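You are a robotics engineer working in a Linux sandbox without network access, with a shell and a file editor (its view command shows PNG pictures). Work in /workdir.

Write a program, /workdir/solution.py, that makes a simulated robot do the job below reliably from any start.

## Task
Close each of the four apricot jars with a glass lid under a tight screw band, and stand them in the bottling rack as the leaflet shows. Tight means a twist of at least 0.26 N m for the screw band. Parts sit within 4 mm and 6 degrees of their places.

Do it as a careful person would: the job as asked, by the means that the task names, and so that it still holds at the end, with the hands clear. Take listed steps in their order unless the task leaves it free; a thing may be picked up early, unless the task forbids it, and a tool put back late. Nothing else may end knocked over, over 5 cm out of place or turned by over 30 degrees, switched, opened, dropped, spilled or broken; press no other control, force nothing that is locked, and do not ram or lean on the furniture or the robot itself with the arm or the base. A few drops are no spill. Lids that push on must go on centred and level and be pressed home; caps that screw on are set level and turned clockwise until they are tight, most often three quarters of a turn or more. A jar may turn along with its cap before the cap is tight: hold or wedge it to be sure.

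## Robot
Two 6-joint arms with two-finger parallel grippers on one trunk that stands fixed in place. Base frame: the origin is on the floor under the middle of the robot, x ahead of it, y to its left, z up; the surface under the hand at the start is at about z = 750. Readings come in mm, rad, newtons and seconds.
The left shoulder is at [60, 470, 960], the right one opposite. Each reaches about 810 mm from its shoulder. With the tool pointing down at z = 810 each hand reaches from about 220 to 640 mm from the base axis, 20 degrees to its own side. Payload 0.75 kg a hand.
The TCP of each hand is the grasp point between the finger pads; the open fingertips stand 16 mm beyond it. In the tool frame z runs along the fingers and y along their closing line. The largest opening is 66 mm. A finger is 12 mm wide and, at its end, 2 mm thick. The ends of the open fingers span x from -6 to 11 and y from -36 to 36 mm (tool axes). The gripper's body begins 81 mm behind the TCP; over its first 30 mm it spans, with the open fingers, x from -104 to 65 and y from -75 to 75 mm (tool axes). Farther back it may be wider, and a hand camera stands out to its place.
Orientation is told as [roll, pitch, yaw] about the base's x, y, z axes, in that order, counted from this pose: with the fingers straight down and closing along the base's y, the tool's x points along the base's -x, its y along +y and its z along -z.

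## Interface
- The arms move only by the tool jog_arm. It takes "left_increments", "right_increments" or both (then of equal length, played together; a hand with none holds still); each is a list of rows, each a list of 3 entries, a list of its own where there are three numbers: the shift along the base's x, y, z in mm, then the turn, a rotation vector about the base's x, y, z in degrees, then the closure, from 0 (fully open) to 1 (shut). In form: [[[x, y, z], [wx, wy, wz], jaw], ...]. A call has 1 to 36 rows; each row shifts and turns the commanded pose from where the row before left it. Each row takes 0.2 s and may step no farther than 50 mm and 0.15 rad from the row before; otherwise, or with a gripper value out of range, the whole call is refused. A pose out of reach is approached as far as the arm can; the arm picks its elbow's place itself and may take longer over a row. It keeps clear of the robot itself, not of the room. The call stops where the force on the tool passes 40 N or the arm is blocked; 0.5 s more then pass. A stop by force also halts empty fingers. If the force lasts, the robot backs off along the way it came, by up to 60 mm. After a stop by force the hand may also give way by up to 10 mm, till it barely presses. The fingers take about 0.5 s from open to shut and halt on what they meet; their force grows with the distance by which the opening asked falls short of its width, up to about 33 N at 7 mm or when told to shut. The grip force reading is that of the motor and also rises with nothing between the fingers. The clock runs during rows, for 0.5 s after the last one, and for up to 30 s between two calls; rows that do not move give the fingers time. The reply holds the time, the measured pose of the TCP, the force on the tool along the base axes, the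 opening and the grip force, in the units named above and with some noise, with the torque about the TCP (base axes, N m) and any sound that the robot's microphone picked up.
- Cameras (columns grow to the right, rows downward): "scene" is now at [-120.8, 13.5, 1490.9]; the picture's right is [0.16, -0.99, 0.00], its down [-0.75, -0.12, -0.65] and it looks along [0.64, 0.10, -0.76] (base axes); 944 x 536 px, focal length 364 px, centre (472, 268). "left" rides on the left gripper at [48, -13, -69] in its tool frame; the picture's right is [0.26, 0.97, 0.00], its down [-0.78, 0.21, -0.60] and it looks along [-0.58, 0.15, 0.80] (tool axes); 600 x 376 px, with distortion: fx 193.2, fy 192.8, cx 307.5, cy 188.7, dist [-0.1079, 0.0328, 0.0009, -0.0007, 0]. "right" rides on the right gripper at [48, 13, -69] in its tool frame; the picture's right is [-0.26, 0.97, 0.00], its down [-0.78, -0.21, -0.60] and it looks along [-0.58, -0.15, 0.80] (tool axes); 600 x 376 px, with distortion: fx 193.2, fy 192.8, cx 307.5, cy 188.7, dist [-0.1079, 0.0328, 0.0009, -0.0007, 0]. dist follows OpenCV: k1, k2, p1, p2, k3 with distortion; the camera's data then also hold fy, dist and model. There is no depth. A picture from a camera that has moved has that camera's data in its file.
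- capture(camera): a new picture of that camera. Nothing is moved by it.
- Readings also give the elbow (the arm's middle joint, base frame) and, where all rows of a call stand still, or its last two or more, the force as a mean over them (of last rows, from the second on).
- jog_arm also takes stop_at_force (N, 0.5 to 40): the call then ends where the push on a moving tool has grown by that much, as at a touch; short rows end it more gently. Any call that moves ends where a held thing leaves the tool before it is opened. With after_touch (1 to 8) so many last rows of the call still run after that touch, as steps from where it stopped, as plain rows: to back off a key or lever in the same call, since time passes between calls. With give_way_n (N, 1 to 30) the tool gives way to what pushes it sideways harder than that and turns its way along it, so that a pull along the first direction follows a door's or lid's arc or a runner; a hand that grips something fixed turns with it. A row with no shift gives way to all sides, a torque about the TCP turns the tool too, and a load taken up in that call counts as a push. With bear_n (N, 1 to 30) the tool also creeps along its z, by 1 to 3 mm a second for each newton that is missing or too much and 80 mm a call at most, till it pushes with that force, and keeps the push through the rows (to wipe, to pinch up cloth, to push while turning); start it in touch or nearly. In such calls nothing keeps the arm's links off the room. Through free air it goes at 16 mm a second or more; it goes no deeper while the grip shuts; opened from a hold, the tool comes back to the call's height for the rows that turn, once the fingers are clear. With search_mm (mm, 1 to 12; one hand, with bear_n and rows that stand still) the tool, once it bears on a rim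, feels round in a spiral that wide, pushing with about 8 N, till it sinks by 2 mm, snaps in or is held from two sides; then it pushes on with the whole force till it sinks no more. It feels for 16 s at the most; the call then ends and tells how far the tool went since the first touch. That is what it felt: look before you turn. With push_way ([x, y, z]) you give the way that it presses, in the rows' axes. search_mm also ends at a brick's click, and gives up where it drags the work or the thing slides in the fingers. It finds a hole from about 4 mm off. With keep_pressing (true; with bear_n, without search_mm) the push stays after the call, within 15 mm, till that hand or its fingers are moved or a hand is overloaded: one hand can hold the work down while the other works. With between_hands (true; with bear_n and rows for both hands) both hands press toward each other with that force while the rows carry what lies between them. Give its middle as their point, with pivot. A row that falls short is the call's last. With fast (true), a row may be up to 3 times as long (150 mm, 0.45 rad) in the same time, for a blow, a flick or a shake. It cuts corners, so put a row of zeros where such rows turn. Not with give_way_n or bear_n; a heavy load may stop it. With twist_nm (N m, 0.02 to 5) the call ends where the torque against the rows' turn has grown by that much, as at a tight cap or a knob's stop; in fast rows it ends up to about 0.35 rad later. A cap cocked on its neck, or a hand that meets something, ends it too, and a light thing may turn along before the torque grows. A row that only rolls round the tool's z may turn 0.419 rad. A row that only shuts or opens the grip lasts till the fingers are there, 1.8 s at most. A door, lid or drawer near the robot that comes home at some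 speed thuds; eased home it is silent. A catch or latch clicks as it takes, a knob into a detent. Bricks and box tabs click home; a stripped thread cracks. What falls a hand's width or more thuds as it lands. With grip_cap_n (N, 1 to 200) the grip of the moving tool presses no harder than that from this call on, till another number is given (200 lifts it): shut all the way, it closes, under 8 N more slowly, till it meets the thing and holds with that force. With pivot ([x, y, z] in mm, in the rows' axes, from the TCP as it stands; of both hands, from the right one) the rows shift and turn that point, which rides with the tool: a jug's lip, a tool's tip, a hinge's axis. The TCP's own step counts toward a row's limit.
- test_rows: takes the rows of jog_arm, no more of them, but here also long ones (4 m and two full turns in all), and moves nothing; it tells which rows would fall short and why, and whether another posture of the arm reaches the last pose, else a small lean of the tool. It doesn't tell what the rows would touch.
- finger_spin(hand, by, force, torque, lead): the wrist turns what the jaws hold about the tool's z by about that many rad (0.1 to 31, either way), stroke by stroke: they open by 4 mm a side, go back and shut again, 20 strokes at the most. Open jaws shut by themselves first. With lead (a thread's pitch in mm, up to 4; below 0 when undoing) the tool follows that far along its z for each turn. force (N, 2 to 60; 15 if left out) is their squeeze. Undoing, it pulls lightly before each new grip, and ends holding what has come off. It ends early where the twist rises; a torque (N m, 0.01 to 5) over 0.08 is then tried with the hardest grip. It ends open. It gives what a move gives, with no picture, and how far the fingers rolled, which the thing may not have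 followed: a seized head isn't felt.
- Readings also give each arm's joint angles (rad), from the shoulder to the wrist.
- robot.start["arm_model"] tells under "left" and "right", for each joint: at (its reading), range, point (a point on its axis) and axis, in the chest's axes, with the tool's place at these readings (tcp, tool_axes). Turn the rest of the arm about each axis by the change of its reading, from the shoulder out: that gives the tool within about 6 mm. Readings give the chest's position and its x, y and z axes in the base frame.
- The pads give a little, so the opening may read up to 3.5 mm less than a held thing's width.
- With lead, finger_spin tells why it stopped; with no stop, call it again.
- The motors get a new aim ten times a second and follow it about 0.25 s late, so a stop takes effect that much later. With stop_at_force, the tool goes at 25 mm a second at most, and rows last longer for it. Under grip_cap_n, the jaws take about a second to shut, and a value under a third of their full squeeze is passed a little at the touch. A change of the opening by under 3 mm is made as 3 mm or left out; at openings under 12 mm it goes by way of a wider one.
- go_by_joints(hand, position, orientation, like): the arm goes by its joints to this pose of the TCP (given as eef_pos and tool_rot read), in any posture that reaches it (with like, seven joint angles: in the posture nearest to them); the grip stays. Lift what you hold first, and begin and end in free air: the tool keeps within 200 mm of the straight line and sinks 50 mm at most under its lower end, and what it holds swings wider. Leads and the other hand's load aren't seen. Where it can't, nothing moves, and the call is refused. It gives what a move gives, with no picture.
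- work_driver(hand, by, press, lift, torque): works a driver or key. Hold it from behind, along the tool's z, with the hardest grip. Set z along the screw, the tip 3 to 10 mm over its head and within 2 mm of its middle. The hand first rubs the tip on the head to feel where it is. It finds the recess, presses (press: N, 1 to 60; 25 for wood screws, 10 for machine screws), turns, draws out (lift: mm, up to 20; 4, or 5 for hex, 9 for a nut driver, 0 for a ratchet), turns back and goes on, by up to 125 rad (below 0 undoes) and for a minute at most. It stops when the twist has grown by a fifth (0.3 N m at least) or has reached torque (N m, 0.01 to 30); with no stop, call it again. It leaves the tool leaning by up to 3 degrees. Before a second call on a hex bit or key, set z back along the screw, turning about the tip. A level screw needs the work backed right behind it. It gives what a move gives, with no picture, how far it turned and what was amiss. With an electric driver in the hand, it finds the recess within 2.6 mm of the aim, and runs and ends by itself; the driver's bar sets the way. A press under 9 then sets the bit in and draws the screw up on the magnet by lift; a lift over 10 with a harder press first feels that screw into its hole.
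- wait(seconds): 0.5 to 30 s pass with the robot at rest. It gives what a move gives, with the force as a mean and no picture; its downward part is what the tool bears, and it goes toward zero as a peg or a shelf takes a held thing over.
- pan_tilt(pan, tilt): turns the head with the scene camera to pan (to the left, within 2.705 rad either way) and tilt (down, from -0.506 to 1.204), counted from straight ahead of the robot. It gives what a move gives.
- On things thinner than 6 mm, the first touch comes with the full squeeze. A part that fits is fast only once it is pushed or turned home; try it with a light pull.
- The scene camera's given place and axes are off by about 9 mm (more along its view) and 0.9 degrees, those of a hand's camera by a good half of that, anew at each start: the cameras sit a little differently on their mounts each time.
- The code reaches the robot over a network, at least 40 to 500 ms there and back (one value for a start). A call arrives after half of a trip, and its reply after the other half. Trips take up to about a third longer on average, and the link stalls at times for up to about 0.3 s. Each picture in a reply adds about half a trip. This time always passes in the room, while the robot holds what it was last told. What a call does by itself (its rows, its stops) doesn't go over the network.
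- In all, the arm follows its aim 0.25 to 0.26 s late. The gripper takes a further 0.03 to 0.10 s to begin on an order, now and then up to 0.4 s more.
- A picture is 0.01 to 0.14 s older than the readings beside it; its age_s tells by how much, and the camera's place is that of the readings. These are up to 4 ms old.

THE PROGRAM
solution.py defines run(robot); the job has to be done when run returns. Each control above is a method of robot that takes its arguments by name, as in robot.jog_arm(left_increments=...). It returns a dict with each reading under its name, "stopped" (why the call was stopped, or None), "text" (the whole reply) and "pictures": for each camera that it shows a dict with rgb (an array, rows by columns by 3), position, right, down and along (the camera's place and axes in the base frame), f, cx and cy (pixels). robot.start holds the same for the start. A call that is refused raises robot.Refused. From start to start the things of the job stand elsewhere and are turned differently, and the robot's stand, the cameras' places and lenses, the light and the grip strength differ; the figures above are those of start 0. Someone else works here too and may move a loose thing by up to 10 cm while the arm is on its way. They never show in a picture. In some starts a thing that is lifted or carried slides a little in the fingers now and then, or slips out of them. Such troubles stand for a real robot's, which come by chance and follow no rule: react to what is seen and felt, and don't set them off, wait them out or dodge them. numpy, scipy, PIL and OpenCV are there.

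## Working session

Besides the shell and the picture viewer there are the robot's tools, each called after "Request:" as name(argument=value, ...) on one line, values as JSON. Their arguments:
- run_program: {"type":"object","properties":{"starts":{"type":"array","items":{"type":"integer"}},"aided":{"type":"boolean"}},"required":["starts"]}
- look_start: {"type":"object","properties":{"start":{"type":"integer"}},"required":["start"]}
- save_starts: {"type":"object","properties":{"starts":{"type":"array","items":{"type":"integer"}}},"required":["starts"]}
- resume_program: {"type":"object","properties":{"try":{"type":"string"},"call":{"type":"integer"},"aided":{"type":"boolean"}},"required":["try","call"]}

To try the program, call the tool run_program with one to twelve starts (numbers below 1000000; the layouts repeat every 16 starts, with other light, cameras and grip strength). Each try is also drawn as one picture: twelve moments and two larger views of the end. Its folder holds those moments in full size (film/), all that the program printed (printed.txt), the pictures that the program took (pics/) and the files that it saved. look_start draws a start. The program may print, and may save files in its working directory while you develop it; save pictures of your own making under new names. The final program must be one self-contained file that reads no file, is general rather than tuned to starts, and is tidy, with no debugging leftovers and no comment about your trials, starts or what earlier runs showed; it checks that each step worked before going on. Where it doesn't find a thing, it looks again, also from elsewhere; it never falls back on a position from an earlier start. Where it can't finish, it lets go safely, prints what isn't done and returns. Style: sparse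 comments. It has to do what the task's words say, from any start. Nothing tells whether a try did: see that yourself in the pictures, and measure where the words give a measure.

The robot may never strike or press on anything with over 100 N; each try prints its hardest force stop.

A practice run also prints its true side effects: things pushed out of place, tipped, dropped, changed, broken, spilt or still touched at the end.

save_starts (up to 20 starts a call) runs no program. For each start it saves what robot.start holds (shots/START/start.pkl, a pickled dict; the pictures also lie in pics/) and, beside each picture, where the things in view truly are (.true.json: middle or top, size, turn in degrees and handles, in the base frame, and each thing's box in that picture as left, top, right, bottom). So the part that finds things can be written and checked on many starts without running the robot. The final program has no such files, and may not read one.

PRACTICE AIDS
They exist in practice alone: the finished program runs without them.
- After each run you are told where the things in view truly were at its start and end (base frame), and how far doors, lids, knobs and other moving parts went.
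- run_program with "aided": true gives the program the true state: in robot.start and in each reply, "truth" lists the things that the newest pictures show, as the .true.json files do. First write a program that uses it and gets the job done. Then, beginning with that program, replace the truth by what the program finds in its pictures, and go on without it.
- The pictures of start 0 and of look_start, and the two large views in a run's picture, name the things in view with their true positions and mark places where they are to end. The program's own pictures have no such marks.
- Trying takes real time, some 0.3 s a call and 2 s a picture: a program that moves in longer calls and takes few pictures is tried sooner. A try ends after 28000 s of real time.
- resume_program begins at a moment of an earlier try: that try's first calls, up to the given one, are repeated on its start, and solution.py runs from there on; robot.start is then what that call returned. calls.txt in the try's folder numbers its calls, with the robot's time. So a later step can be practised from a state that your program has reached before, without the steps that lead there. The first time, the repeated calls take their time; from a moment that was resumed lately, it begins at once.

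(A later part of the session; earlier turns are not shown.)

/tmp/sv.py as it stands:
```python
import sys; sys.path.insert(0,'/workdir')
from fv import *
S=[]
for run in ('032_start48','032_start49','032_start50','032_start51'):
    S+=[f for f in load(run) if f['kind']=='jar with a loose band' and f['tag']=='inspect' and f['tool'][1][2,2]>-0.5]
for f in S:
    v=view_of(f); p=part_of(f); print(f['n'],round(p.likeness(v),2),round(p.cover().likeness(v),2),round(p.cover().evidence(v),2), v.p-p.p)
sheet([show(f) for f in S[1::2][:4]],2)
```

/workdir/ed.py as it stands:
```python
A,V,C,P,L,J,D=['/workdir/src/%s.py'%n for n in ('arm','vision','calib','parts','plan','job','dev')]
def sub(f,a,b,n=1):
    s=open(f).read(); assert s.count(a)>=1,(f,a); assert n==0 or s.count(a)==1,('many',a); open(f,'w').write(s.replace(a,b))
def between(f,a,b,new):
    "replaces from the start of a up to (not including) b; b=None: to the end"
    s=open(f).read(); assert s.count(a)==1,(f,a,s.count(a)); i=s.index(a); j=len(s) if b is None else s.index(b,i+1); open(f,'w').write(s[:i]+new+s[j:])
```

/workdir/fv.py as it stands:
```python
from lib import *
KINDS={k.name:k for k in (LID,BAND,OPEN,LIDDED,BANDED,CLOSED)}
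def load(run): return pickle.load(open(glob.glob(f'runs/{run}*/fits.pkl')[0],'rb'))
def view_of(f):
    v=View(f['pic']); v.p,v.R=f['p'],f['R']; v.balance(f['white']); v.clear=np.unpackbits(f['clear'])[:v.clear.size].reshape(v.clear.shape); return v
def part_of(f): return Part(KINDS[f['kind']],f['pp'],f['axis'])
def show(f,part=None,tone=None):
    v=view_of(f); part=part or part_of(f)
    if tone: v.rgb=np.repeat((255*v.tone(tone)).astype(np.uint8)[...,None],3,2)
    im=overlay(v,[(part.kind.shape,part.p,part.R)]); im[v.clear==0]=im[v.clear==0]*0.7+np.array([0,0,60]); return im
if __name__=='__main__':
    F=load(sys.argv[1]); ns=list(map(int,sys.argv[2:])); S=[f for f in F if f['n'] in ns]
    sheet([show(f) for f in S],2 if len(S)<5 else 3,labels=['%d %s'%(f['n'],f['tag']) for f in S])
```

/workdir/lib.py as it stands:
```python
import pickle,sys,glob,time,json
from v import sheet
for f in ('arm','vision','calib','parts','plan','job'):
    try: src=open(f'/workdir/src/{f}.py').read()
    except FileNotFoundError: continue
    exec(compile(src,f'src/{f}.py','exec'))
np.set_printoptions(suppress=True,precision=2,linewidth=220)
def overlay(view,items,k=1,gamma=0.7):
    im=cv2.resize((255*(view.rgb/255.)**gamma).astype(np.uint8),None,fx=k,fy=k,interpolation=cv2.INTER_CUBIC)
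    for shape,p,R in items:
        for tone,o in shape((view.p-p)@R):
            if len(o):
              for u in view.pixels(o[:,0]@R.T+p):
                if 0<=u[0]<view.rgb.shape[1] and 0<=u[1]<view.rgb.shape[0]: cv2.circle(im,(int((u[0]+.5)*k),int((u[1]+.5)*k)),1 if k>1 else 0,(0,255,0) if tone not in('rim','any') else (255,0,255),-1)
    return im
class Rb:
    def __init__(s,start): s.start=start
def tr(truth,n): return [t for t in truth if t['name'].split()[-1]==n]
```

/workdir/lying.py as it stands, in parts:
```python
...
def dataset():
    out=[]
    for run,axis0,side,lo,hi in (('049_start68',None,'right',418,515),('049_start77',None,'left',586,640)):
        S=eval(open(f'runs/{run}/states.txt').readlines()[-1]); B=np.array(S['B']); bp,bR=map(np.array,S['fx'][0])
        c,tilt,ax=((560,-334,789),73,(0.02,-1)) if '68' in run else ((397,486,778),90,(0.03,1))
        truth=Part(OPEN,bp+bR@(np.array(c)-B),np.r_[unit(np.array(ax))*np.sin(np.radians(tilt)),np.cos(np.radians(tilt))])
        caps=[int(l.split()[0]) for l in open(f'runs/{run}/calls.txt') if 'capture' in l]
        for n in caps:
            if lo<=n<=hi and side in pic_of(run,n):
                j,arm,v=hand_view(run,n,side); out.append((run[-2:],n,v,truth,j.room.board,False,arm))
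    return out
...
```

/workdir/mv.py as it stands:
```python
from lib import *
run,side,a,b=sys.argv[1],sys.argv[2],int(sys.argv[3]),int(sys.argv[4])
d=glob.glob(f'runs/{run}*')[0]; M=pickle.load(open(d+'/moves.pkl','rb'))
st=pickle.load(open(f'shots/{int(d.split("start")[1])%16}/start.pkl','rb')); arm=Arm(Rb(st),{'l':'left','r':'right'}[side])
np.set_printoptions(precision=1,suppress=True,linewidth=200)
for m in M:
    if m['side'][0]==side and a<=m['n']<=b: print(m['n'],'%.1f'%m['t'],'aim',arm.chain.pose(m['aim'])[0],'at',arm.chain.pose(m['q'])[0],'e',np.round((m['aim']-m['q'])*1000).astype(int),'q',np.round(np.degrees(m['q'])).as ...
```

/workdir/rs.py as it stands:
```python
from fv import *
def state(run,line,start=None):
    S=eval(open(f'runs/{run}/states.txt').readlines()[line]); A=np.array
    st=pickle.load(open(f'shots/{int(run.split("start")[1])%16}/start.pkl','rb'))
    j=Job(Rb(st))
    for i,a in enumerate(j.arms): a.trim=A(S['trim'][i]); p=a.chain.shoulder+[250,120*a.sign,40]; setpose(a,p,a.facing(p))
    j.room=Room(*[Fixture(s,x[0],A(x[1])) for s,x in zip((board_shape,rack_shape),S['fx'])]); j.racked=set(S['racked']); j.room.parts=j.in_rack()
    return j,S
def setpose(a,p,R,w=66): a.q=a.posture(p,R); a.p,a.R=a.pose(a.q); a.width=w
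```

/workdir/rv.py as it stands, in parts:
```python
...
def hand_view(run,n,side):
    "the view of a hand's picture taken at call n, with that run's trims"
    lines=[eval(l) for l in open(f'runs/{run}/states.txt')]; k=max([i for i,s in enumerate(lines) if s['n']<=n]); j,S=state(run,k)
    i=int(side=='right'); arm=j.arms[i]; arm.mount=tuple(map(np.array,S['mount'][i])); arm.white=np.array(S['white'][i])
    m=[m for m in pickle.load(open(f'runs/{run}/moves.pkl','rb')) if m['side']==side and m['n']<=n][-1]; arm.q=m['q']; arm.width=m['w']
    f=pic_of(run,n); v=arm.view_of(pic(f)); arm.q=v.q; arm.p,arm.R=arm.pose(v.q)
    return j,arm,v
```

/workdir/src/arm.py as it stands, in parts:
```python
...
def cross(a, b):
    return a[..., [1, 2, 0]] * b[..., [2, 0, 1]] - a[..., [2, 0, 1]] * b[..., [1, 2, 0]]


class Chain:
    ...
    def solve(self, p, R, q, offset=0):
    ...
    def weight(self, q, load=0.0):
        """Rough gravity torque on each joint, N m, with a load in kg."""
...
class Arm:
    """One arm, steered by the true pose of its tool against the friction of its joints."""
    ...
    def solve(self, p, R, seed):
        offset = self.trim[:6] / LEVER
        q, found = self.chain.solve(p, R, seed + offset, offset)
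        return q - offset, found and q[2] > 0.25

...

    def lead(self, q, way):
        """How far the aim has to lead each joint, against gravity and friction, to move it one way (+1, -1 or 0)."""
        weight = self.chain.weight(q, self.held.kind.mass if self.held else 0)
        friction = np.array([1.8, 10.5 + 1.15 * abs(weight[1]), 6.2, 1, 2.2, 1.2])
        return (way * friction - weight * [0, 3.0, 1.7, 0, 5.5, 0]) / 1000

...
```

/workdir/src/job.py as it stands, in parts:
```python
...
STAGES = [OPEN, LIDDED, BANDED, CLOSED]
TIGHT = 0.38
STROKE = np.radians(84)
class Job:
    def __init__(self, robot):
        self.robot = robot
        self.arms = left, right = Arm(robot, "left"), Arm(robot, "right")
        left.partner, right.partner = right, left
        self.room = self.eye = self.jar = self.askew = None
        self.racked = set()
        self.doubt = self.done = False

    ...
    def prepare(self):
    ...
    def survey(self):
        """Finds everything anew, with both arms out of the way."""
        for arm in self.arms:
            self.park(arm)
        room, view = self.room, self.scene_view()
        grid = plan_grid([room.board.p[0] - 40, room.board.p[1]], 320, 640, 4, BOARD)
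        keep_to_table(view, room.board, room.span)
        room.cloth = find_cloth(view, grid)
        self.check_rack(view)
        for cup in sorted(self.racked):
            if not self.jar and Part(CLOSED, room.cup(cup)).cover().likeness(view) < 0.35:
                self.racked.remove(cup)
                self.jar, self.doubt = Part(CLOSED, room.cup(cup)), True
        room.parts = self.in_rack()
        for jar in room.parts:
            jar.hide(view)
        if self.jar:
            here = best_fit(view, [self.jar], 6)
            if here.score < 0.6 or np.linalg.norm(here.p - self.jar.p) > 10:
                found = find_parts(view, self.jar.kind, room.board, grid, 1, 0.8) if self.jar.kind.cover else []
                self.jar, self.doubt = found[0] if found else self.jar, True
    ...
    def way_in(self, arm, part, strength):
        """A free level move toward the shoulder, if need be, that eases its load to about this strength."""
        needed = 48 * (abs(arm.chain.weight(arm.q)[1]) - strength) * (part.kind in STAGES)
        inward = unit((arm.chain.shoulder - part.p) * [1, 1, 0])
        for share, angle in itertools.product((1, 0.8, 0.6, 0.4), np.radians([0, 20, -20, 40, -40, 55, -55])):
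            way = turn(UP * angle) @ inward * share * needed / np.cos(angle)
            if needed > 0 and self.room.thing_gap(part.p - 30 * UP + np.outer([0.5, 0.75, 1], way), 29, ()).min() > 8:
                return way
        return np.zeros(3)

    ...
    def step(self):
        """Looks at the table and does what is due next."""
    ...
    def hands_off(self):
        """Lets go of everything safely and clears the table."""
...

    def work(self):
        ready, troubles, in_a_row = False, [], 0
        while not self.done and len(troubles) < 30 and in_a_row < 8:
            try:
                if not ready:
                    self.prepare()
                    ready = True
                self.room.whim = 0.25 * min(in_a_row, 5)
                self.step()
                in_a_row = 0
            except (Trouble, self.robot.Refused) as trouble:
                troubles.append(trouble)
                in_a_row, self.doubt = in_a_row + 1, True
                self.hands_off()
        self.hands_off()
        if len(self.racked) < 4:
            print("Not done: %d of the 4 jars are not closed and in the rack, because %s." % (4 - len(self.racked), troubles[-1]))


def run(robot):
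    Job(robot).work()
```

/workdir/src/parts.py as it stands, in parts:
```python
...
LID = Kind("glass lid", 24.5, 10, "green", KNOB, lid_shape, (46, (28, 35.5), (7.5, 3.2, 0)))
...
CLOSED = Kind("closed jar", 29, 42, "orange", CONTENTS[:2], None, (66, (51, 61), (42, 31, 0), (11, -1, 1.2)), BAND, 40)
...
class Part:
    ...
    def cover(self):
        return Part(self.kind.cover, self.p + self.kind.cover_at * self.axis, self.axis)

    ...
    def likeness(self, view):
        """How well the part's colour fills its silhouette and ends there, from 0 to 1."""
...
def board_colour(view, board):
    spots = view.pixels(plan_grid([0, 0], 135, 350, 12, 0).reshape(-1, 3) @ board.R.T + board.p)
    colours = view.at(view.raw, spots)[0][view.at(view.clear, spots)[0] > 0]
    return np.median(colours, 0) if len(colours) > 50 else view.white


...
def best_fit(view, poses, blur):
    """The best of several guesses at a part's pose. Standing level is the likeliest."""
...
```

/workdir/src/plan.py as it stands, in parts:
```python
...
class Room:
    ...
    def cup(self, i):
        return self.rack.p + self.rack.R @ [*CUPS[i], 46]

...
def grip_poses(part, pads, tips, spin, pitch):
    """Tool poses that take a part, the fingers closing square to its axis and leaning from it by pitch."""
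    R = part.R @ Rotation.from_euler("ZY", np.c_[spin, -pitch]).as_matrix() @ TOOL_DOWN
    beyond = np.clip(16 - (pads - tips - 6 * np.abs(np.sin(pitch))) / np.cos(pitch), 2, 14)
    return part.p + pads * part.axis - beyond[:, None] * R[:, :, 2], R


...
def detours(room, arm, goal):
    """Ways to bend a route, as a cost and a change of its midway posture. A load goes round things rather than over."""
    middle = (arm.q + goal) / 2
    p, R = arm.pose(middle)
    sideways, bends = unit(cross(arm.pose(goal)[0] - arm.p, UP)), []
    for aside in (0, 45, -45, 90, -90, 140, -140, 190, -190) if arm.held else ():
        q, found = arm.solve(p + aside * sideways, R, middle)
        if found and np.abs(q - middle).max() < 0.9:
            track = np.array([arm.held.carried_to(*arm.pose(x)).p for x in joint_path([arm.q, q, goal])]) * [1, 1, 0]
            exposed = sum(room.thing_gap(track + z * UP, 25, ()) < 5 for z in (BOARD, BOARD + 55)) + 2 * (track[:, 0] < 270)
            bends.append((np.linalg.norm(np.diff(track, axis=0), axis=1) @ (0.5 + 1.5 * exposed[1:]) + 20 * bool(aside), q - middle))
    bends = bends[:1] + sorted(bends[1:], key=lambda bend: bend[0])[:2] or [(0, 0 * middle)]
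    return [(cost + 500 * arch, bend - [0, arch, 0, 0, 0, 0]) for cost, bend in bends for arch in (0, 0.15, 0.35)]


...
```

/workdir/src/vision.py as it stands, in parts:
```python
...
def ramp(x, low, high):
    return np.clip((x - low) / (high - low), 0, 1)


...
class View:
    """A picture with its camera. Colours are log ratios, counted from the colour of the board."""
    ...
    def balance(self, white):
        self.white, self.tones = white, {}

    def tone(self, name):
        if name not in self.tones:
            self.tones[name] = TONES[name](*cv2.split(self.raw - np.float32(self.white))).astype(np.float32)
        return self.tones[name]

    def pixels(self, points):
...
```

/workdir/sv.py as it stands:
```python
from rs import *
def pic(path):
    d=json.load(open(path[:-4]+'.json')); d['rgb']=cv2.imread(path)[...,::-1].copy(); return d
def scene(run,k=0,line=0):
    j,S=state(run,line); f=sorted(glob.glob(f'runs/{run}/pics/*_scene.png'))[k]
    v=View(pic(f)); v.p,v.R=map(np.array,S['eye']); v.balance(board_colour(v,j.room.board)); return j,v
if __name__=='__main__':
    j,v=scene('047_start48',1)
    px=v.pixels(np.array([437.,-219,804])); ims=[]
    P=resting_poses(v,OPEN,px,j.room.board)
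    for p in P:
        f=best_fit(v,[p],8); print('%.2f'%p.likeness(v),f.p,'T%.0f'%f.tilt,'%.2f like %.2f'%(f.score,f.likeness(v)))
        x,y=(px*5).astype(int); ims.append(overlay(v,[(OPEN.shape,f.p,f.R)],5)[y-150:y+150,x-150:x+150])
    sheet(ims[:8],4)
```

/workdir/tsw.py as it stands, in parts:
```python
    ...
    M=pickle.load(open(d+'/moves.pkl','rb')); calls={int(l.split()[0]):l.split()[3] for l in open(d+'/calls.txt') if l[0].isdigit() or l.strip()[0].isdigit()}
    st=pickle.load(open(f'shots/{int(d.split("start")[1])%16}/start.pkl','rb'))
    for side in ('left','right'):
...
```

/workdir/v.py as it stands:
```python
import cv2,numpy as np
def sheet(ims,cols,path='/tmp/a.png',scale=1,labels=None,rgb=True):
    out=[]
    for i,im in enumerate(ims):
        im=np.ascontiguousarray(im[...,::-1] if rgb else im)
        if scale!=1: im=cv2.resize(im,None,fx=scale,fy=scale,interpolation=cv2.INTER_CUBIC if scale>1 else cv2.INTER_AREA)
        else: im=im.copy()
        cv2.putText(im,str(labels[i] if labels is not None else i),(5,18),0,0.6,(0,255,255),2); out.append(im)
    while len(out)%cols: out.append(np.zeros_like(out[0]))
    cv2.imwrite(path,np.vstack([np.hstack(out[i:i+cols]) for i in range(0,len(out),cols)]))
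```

```bash
cd /workdir && python3 mv.py 052_start100 l 232 239; python3 mv.py 052_start84 l 231 237; python3 mv.py 052_start82 l 255 263;  python3 mv.py 052_start82 l 286 292; grep -a "^238 \|^237 \|^236 " runs/052_start100/calls.txt | cut -c1-300
```

```text
232 336.2 aim [316.3  -0.3 851.9] at [314.5   4.  837.5] e [  0 -24  -5  -1  -1   0] q [ 68  29 105 -63  22  78] w55 F [-0.3 -2.2  0. ] Tz 0.05 
233 337.8 aim [318.   -2.6 902.5] at [314.4   5.  868.5] e [ -1 -55 -14   1   1  -9] q [ 68  25 103 -52  25  67] w55 F [ 0.4  0.3 -8.3] Tz -0.11 
235 339.7 aim [322.5  -2.8 878.9] at [319.3   1.5 866.9] e [ -1 -13 -15   0   5   0] q [ 68  26 102 -51  25  66] w55 F [-2.3  6.4 -2. ] Tz -0.09 
236 341.8 aim [482.1 -83.2 937.7] at [478.3 -80.9 919.4] e [ -4  -8 -33   7   7 -15] q [ 58  56  35 -24  57  31] w55 F [-7.8 12.9 -4.6] Tz -0.05 
237 342.6 aim [483.  -80.2 965.3] at [479.4 -78.8 915.5] e [ -3 -65 -12  -1  -2  -6] q [ 58  56  36 -24  57  30] w55 F [  6.9 -13.   -4.2] Tz 0.03 
238 344.0 aim [ 597.8   45.5 1018.7] at [580.8  27.8 901.6] e [ -47 -170    0   48  -14  -65] q [42 54 40 -8 54  5] w55 F [-7.1  5.4 -4.2] Tz 0.0 STOP
239 345.1 aim [580.8  27.8 901.6] at [579.4  26.3 901.8] e [-4  1 -1  6  0 -3] q [42 54 40 -8 54  5] w55 F [-6.1  5.7 -3.5] Tz -0.03 
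231 372.8 aim [317.7  -6.8 904.2] at [314.8   1.2 871. ] e [  0 -53 -14   1  -2  -2] q [ 69  25 102 -50  25  66] w56 F [ 0.4  0.6 -7.4] Tz -0.1 
233 374.8 aim [323.   -6.9 881.3] at [318.9  -2.1 870. ] e [ -3 -10 -16  -7   1   1] q [ 68  26 101 -49  26  64] w56 F [-2.4  5.5 -2.3] Tz -0.08 
234 377.1 aim [484.3 -85.  940.1] at [481.1 -83.7 921.1] e [ -3 -17 -18  -2   0  -6] q [ 58  58  31 -23  59  29] w56 F [-7.1 12.8 -4.7] Tz 0.01 
235 378.0 aim [485.7 -82.8 967.6] at [481.8 -82.3 922. ] e [ -6 -69  12   0 -20  -2] q [ 58  58  30 -22  60  29] w56 F [-1.4  2.  -7. ] Tz -0.04 
236 379.5 aim [ 599.    46.1 1020.5] at [565.6   9.3 888.5] e [ -95 -199   10   91  -16 -120] q [ 45  56  38 -11  56   9] w56 F [ 1.2 -1.7 -2.9] Tz 0.01 STOP
237 380.7 aim [565.6   9.3 888.5] at [565.    8.6 888.4] e [-2 -1  2  4 -2 -6] q [ 45  56  38 -11  56  10] w56 F [ 0.9 -0.6 -2.9] Tz -0.06 
255 386.6 aim [285.1  31.5 854.3] at [282.8  36.  841.2] e [ -1 -23  -6   3  -2  -1] q [62 26 99  2 39  2] w56 F [-0.4 -1.3  0.7] Tz -0.04 
256 388.3 aim [285.9  28.8 904. ] at [281.   35.8 872.9] e [ -3 -55 -12   4  -2 -10] q [63 23 97  2 44  2] w56 F [ 0.1  0.  -7.8] Tz 0.01 
258 390.0 aim [287.1  27.5 881.9] at [283.1  31.9 872.4] e [ -5  -8 -18   8   6  -6] q [63 24 96  1 45  3] w56 F [-2.9  6.8 -3.4] Tz 0.0 
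259 392.3 aim [440.7 -49.8 925.4] at [437.3 -47.6 907.2] e [ -1 -28   3  -2 -15   5] q [54 61 20  1 83  4] w56 F [-6.4  8.5 -3.7] Tz -0.03 
260 393.5 aim [443.4 -46.6 948.9] at [442.4 -46.5 924.9] e [  0 -70  66  -3 -39  -3] q [53 61 17  1 85  4] w56 F [ 2.2 -2.2 -3.6] Tz 0.01 
261 394.8 aim [550.2  96.8 985.2] at [488.3  19.8 848.2] e [-162 -324  197    7  -82  -45] q [46 62 29  2 81  1] w56 F [-10.8  10.2  -4.3] Tz -0.03 STOP
262 395.9 aim [488.3  19.8 848.2] at [488.3  19.8 846.6] e [ 0 -9 12  1 -8 -2] q [46 62 28  2 81  2] w56 F [-10.3  10.4  -3. ] Tz -0.02 
287 432.4 aim [454.8  26.5 961.3] at [451.6  30.6 917. ] e [  0 -58 -31   1  15  -3] q [48 40 58  1 67  7] w55 F [ 0.1 -1.1 -7.5] Tz 0.0 
288 433.3 aim [456.7  28.2 928.7] at [451.3  30.6 914.6] e [ -4 -10 -23  -1   2  -3] q [48 40 58  1 67  7] w55 F [-8.4  8.  -4.4] Tz 0.05 
289 434.8 aim [531.1  41.2 945.9] at [528.   42.7 927.7] e [ -2 -19 -16   1  -3   0] q [42 58 23  2 84  3] w55 F [-9.4  7.7 -4.9] Tz 0.0 
290 436.0 aim [530.8  43.5 968.1] at [530.   44.7 927.9] e [  1 -69  13  -2 -12   2] q [42 58 22  2 85  3] w55 F [ 8.8 -8.6 -4.3] Tz 0.0 
291 437.4 aim [551.5 119.  978.2] at [542.6  86.8 888.8] e [ -53 -249  192    7  -93  -31] q [38 53 38  3 77  1] w54 F [-10.5   9.3  -0.9] Tz -0.04 STOP
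292 438.6 aim [542.6  86.8 888.8] at [543.   86.5 888.8] e [ 0 -4  7  0 -3  0] q [38 54 38  3 77  1] w54 F [-6.7  5.8 -1. ] Tz -0.03 
236 341.8 s go_by_joints
237 342.6 s jog_arm
238 344.0 s go_by_joints
```

```bash
cd /workdir && cat > t.py <<'EOF'
from sv import *
import re
run='052_start81'; S=[eval(l) for l in open(f'runs/{run}/states.txt').readlines()[:8]]
fs=sorted(glob.glob(f'runs/{run}/pics/*_scene.png'),key=lambda p:int(p.split('/')[-1].split('_')[0])); j,s=state(run,6); ims=[]
for f in fs[8:11]:
    v=View(pic(f)); v.p,v.R=map(np.array,s['eye']); v.balance(board_colour(v,j.room.board)); c=Part(CLOSED,j.room.cup(0))
    print(f,c.cover().likeness(v),c.likeness(v),best_fit(v,[c],3).score); x,y=(v.pixels(c.p)*6).astype(int)
    ims.append(overlay(v,[(CLOSED.shape,c.p,c.R)],6)[y-200:y+150,x-175:x+175])
v.rgb=np.repeat((255*v.tone('gold')).astype(np.uint8)[...,None],3,2); ims.append(overlay(v,[],6)[y-200:y+150,x-175:x+175])
sheet(ims,4)
a=[float(x) for d in glob.glob('runs/052*/log.txt') for l in open(d,errors='ignore') if 'survey' in l for x in re.findall(r"/(-?[\d.]+)'",l)]; print(np.percentile(a,[0,1,5,50]))
EOF
python3 t.py; rm -rf runs/052_start81/fits.pkl; ls runs/052_start81/pics | awk -F_ '$1+0>130' | sed 's|^|runs/052_start81/pics/|' | xargs rm -f
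```

```text
runs/052_start81/pics/275_scene.png 0.0 0.0 0.0
runs/052_start81/pics/304_scene.png 0.30218886031212067 0.4471314694455103 0.5362787672883838
runs/052_start81/pics/310_scene.png 0.30684209195023227 0.4502818882694083 0.555885577115432
[0.59 0.6  0.61 0.7 ]
```

View /tmp/a.png

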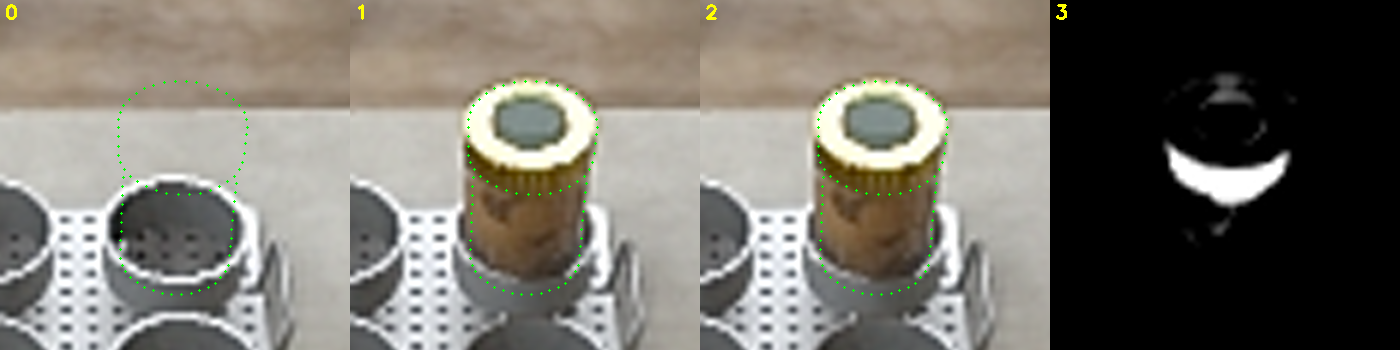

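```bash
cd /workdir && cat > e.py <<'EOF'
from ed import *
sub(J,"""        for cup in sorted(self.racked):
            if not self.jar and Part(CLOSED, room.cup(cup)).cover().likeness(view) < 0.35:
                self.racked.remove(cup)
""","""        for cup in sorted(self.racked - self.rechecked):
            if not self.jar and Part(CLOSED, room.cup(cup)).cover().likeness(view) < 0.15:
                self.racked.remove(cup)
                self.rechecked.add(cup)
""")
sub(J,"self.racked = set()","self.racked, self.rechecked = set(), set()")
between(J,"    def work(self)","def run(robot)",'''    def work(self):
        ready, reason, in_a_row = False, "the work took too many steps", 0
        for _ in range(MOST_STEPS):
            try:
                if not ready:
                    self.prepare()
                    ready = True
                self.room.whim = 0.25 * min(in_a_row, 5)
                self.step()
                in_a_row = 0
            except (Trouble, self.robot.Refused) as trouble:
                reason, in_a_row, self.doubt = trouble, in_a_row + 1, True
                self.hands_off()
            if self.done or in_a_row == 7:
                break
        self.hands_off()
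        if len(self.racked) < 4:
            print("Not done: %d of the 4 jars are not closed and in the rack, because %s." % (4 - len(self.racked), reason))


''')
sub(J,"TIGHT = 0.38","MOST_STEPS = 44\nTIGHT = 0.38")
sub(L,"""    for aside in (0, 45, -45, 90, -90, 140, -140, 190, -190) if arm.held else ():
        q, found = arm.solve(p + aside * sideways, R, middle)
        if found and np.abs(q - middle).max() < 0.9:
""","""    for aside in (0, 45, -45, 90, -90, 140, -140, 190, -190) if arm.held and arm.held.kind is not CLOSED else ():
        q, found = arm.solve(p + aside * sideways, R, middle) if aside else (middle, True)
        if not aside or found and np.abs(q - middle).max() < 0.9 and arm.strain(q) < 9.7:
""")
sub(A,'''    def lead(self, q, way):''','''    def strain(self, q):
        """The torque of the arm's own weight on its shoulder, N m."""
        return abs(self.chain.weight(q)[1])

    def lead(self, q, way):''')
sub(J,"abs(arm.chain.weight(arm.q)[1])","arm.strain(arm.q)")
sub(L,"""    return part.p + pads * part.axis - beyond[:, None] * R[:, :, 2], R
""","""    forward = 2.5 * np.cos(pitch) + 4 * np.sin(pitch) * ramp(beyond, 8, 14)
    return part.p + pads * part.axis - beyond[:, None] * R[:, :, 2] + forward[:, None] * cross(R[:, :, 1], part.axis), R
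""")
EOF
python3 e.py
cat > t.py <<'EOF'
from lib import *
for pitch in (0,24,40,-24):
    p,R=grip_poses(Part(LID,[0,0,0]),7.5,3.2,np.zeros(1),np.radians([pitch])); print(pitch,R[0][:,2],[(p[0]+R[0]@[x,0,z])[[0,2]].round(1).tolist() for x,z in ((8.2,13),(6.1,16),(-.6,16),(-3.2,13))])
for d in sorted(glob.glob('runs/052*')):
    if '81' in d: continue
    M=pickle.load(open(d+'/moves.pkl','rb')); st=pickle.load(open(f'shots/{int(d.split("start")[1])%16}/start.pkl','rb')); o=[]
    for side in ('left','right'):
        arm=Arm(Rb(st),side); L=[(round(arm.strain(m['q']),1),m['n'],int(1000*(m['aim']-m['q'])[1])) for m in M if m['side']==side and m['load']>0]
        o.append(sorted(L)[-3:])
    print(d[-3:],str(o).replace('np.float64',''))
EOF
python3 t.py
```

```text
0 [ 0.  0. -1.] [[-5.7, 6.2], [-3.6, 3.2], [3.1, 3.2], [5.7, 6.2]]
24 [ 0.41  0.   -0.91] [[-4.0, 5.0], [-0.8, 3.2], [5.3, 5.9], [6.4, 9.7]]
40 [ 0.64  0.   -0.77] [[-2.4, 3.0], [1.1, 2.0], [6.2, 6.4], [6.3, 10.3]]
-24 [-0.41  0.   -0.91] [[-6.4, 11.7], [-5.7, 8.1], [0.4, 5.4], [4.0, 7.1]]
100 [[((10.8), 237, -64), ((10.8), 241, -8), ((10.9), 236, -8)], [((9.6), 697, -62), ((9.7), 694, -61), ((10.4), 693, -113)]]
106 [[((10.5), 239, -67), ((10.5), 241, -64), ((10.5), 245, -4)], [((9.7), 621, -59), ((9.7), 623, -61), ((10.0), 620, -61)]]
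t80 [[((10.6), 427, -18), ((10.6), 428, -13), ((10.7), 429, -11)], [((10.3), 90, -66), ((10.3), 255, -16), ((10.3), 257, -11)]]
t82 [[((10.8), 260, -70), ((10.8), 261, -324), ((10.8), 262, -8)], [((9.7), 709, -59), ((9.7), 711, -56), ((10.3), 708, -60)]]
t83 [[((10.5), 246, -14), ((10.6), 244, -15), ((10.6), 247, -8)], [((9.7), 608, -59), ((10.0), 264, -61), ((10.3), 605, -60)]]
t84 [[((10.9), 235, -69), ((10.9), 239, -28), ((10.9), 240, -90)], [((9.6), 691, -60), ((9.7), 688, -61), ((10.4), 687, -110)]]
t87 [[((10.5), 466, -14), ((10.5), 467, -14), ((10.5), 468, -12)], [((10.1), 285, -19), ((10.2), 485, -61), ((10.3), 91, -66)]]
t88 [[((10.2), 423, -59), ((10.2), 424, -12), ((10.2), 425, -10)], [((10.4), 237, -58), ((10.4), 238, -16), ((10.4), 239, -9)]]
t92 [[((10.4), 418, -12), ((10.5), 419, -15), ((10.5), 420, -11)], [((10.2), 782, -10), ((10.3), 90, -64), ((10.3), 250, -12)]]
t93 [[((10.4), 425, -61), ((10.4), 427, -14), ((10.4), 428, -12)], [((10.7), 252, -15), ((10.8), 253, -17), ((10.8), 254, -12)]]
t94 [[((10.6), 443, -17), ((10.6), 444, -16), ((10.6), 445, -10)], [((10.7), 260, -13), ((10.7), 261, -15), ((10.7), 262, -16)]]
```

```bash
cd /workdir && grep -a -B7 -A3 "COVER" runs/052_start100/log.txt | cut -c1-200; grep -a -A12 "left the tool" runs/052_start84/log.txt | grep -av "TROUBLE in inspect" | cut -c1-200 | head -12; grep -a "rack share" runs/052_start82/log.txt; grep -ah " grip . " runs/052*/log.txt | awk '$5<50 {print int($5)}' | sort -n | uniq -c | tr '\n' ' '; grep -ah "lowered" runs/052*/log.txt | grep -a " -1 miss" | sed 's/.*miss \[\([^]]*\)\].*/\1/' | awk '{print int($3)}' | sort -n | uniq -c | tr '\n' ' '
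```

```text
 737 #512   hold r w31.9 [ 3.9 -0.  22.4] [-23.4  -0.2] glass lid [ 683.1 -258.6  805.4] T0 s1.38 lid err [-2.  -3.7  0.4] T0 y105
 743 #517   hold r w31.9 [ 4.3 -0.  19.7] [-23.4  -0.2] glass lid [329.1  17.1 895.6] T0 s1.31 lid err [0.5 0.  1.6] T0 y146
 743 #517   inspect r open jar [323.6   5.2 792. ] T0 s1.27 jar err [3.2 4.1 0. ] T0 y-179 change 1.8
 749 #521   lowered r -1 miss [2.7 2.8 8.5] lag [-2.8 -1.4 -5. ] lean 25
 751 #523   lowered r -1 miss [1.4 1.6 8.3] lag [-1.2 -1.7 -4.8] lean 25
 753 #525   lowered r -1 miss [0.2 0.6 4.8] lag [ 0.2  0.7 -3.1] lean 25
 756 #528   cover r off [-2.7 -4.6 46.7] glass lid [320.9   0.6 838.7] T3 s1.46 lid err [0.5 0.5 0.7] T0 y147 | jar err [3.2 5.1 0. ] T0 y-179
 756 #528 !! COVER True askew
 760 #531 survey J(603,40)0.0 J(604,130)0.0 j(323,5)1.3 l(320,0,T2)1.5 j(704,-162)1.1 b(636,415)1.5 b(486,-271)1.6 l(617,-118)1.5  racked ['0.93/0.73', '0.95/0.75']
 760 #531 pick glass lid [320.9   0.6 838.7] T3 s1.46 lid err [0.5 0.5 0.7] T0 y147
 766 #535   inspect r glass lid [320.8   0.8 836.3] T5 s1.45 lid err [ 0.3  0.7 -1.7] T0 y147 change 4.8
 523 #331    reply go_by_joints stopped (left hand): the held thing left the tool; the commanded pose is now the measured  []
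 523 #331 !! TROUBLE in travel the arm was stopped
 523 #331 hands off
 530 #337 survey J(604,39)0.0 j(319,0)1.3 j(556,-334,T66)1.0 j(704,-162)1.1 b(638,414)1.4 b(486,-272)1.6 b(613,260)1.4 l(525,322)1.6 l(617,-118)1.5 l(681,-256)1.4 DOUBT racked ['0.96/0.76']
 530 #337 review
 535 #342   inspect l open jar [319.7  -1.2 792. ] T0 s1.34 jar err [ 0.6 -1.  -0. ] T0 y105 change 0.2
 535 #342 reviewed open jar [319.7  -1.2 792. ] T0 s1.34 jar err [ 0.6 -1.  -0. ] T0 y105
 540 #345 survey J(604,39)0.0 j(319,-1)1.3 j(556,-334,T66)1.1 j(704,-162)1.1 b(638,414)1.4 b(613,260)1.4 b(487,-272)1.6 l(524,322)1.6 l(617,-118)1.5 l(681,-256)1.4  racked ['0.96/0.75']
 540 #345 pick glass lid [524.9 322.9 772. ] T0 s1.59 lid err [-1.4 -1.6 -0. ] T0 y-49
 547 #349   inspect l glass lid [526.2 324.  772. ] T0 s1.61 lid err [-0.  -0.4  0. ] T0 y-49 change 1.7
 550 #351   inspect l glass lid [525.8 324.3 772. ] T0 s1.50 lid err [-0.5 -0.1  0. ] T0 y-49 change 0.6
 492 #331   rack share 0.50 [-0.  -0.5  0. ]
 774 #513   rack share 0.38 [-1.  -0.4 -0. ]
1040 #686   rack share 0.66 [1.1 0.8 0. ]
1314 #862   rack share 0.56 [ 0.6  0.  -0. ]
      1 0      30 31      15 32      97 0     182 1     100 2      66 3       6 4       3 5       2 8 
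```

```bash
cd /workdir; ls; cat build.sh; wc -l src/*.py; ls runs | tail -5
```

```text
base.py
build.sh
e.py
ed.py
fv.py
geo.py
kin.py
last.sh
lay.py
lib.py
ly2.py
lying.py
mf.py
mont.py
mv.py
old
ortho.py
p5.py
p6.py
p7.py
p8.py
p9.py
pics
pnp.py
res.sh
rs.py
runs
rv.py
shots
sm.sh
solution.py
src
start0
sv.py
t.py
tab.py
tcal.py
tcar.py
tcol.py
tf.py
tfar.py
tfin.py
tfin2.py
tfin3.py
tj.py
tk.py
tl.py
tp.py
tplan.py
tq.py
tre.py
ts.py
tst.py
tsv.py
tsv2.py
tsw.py
tt.py
tz.py
v.py
#!/bin/bash
# usage: build.sh [final | dev [extra files]]
cd /workdir
cat src/arm.py src/vision.py src/calib.py src/parts.py src/plan.py src/job.py > solution.py
if [ "$1" != final ]; then shift; cat src/dev.py "$@" >> solution.py; fi
python3 -c "import ast;ast.parse(open('solution.py').read())"
  266 src/arm.py
  118 src/calib.py
  104 src/dev.py
  592 src/job.py
  289 src/parts.py
  260 src/plan.py
  195 src/vision.py
 1824 total
052_start87
052_start88
052_start92
052_start93
052_start94
```

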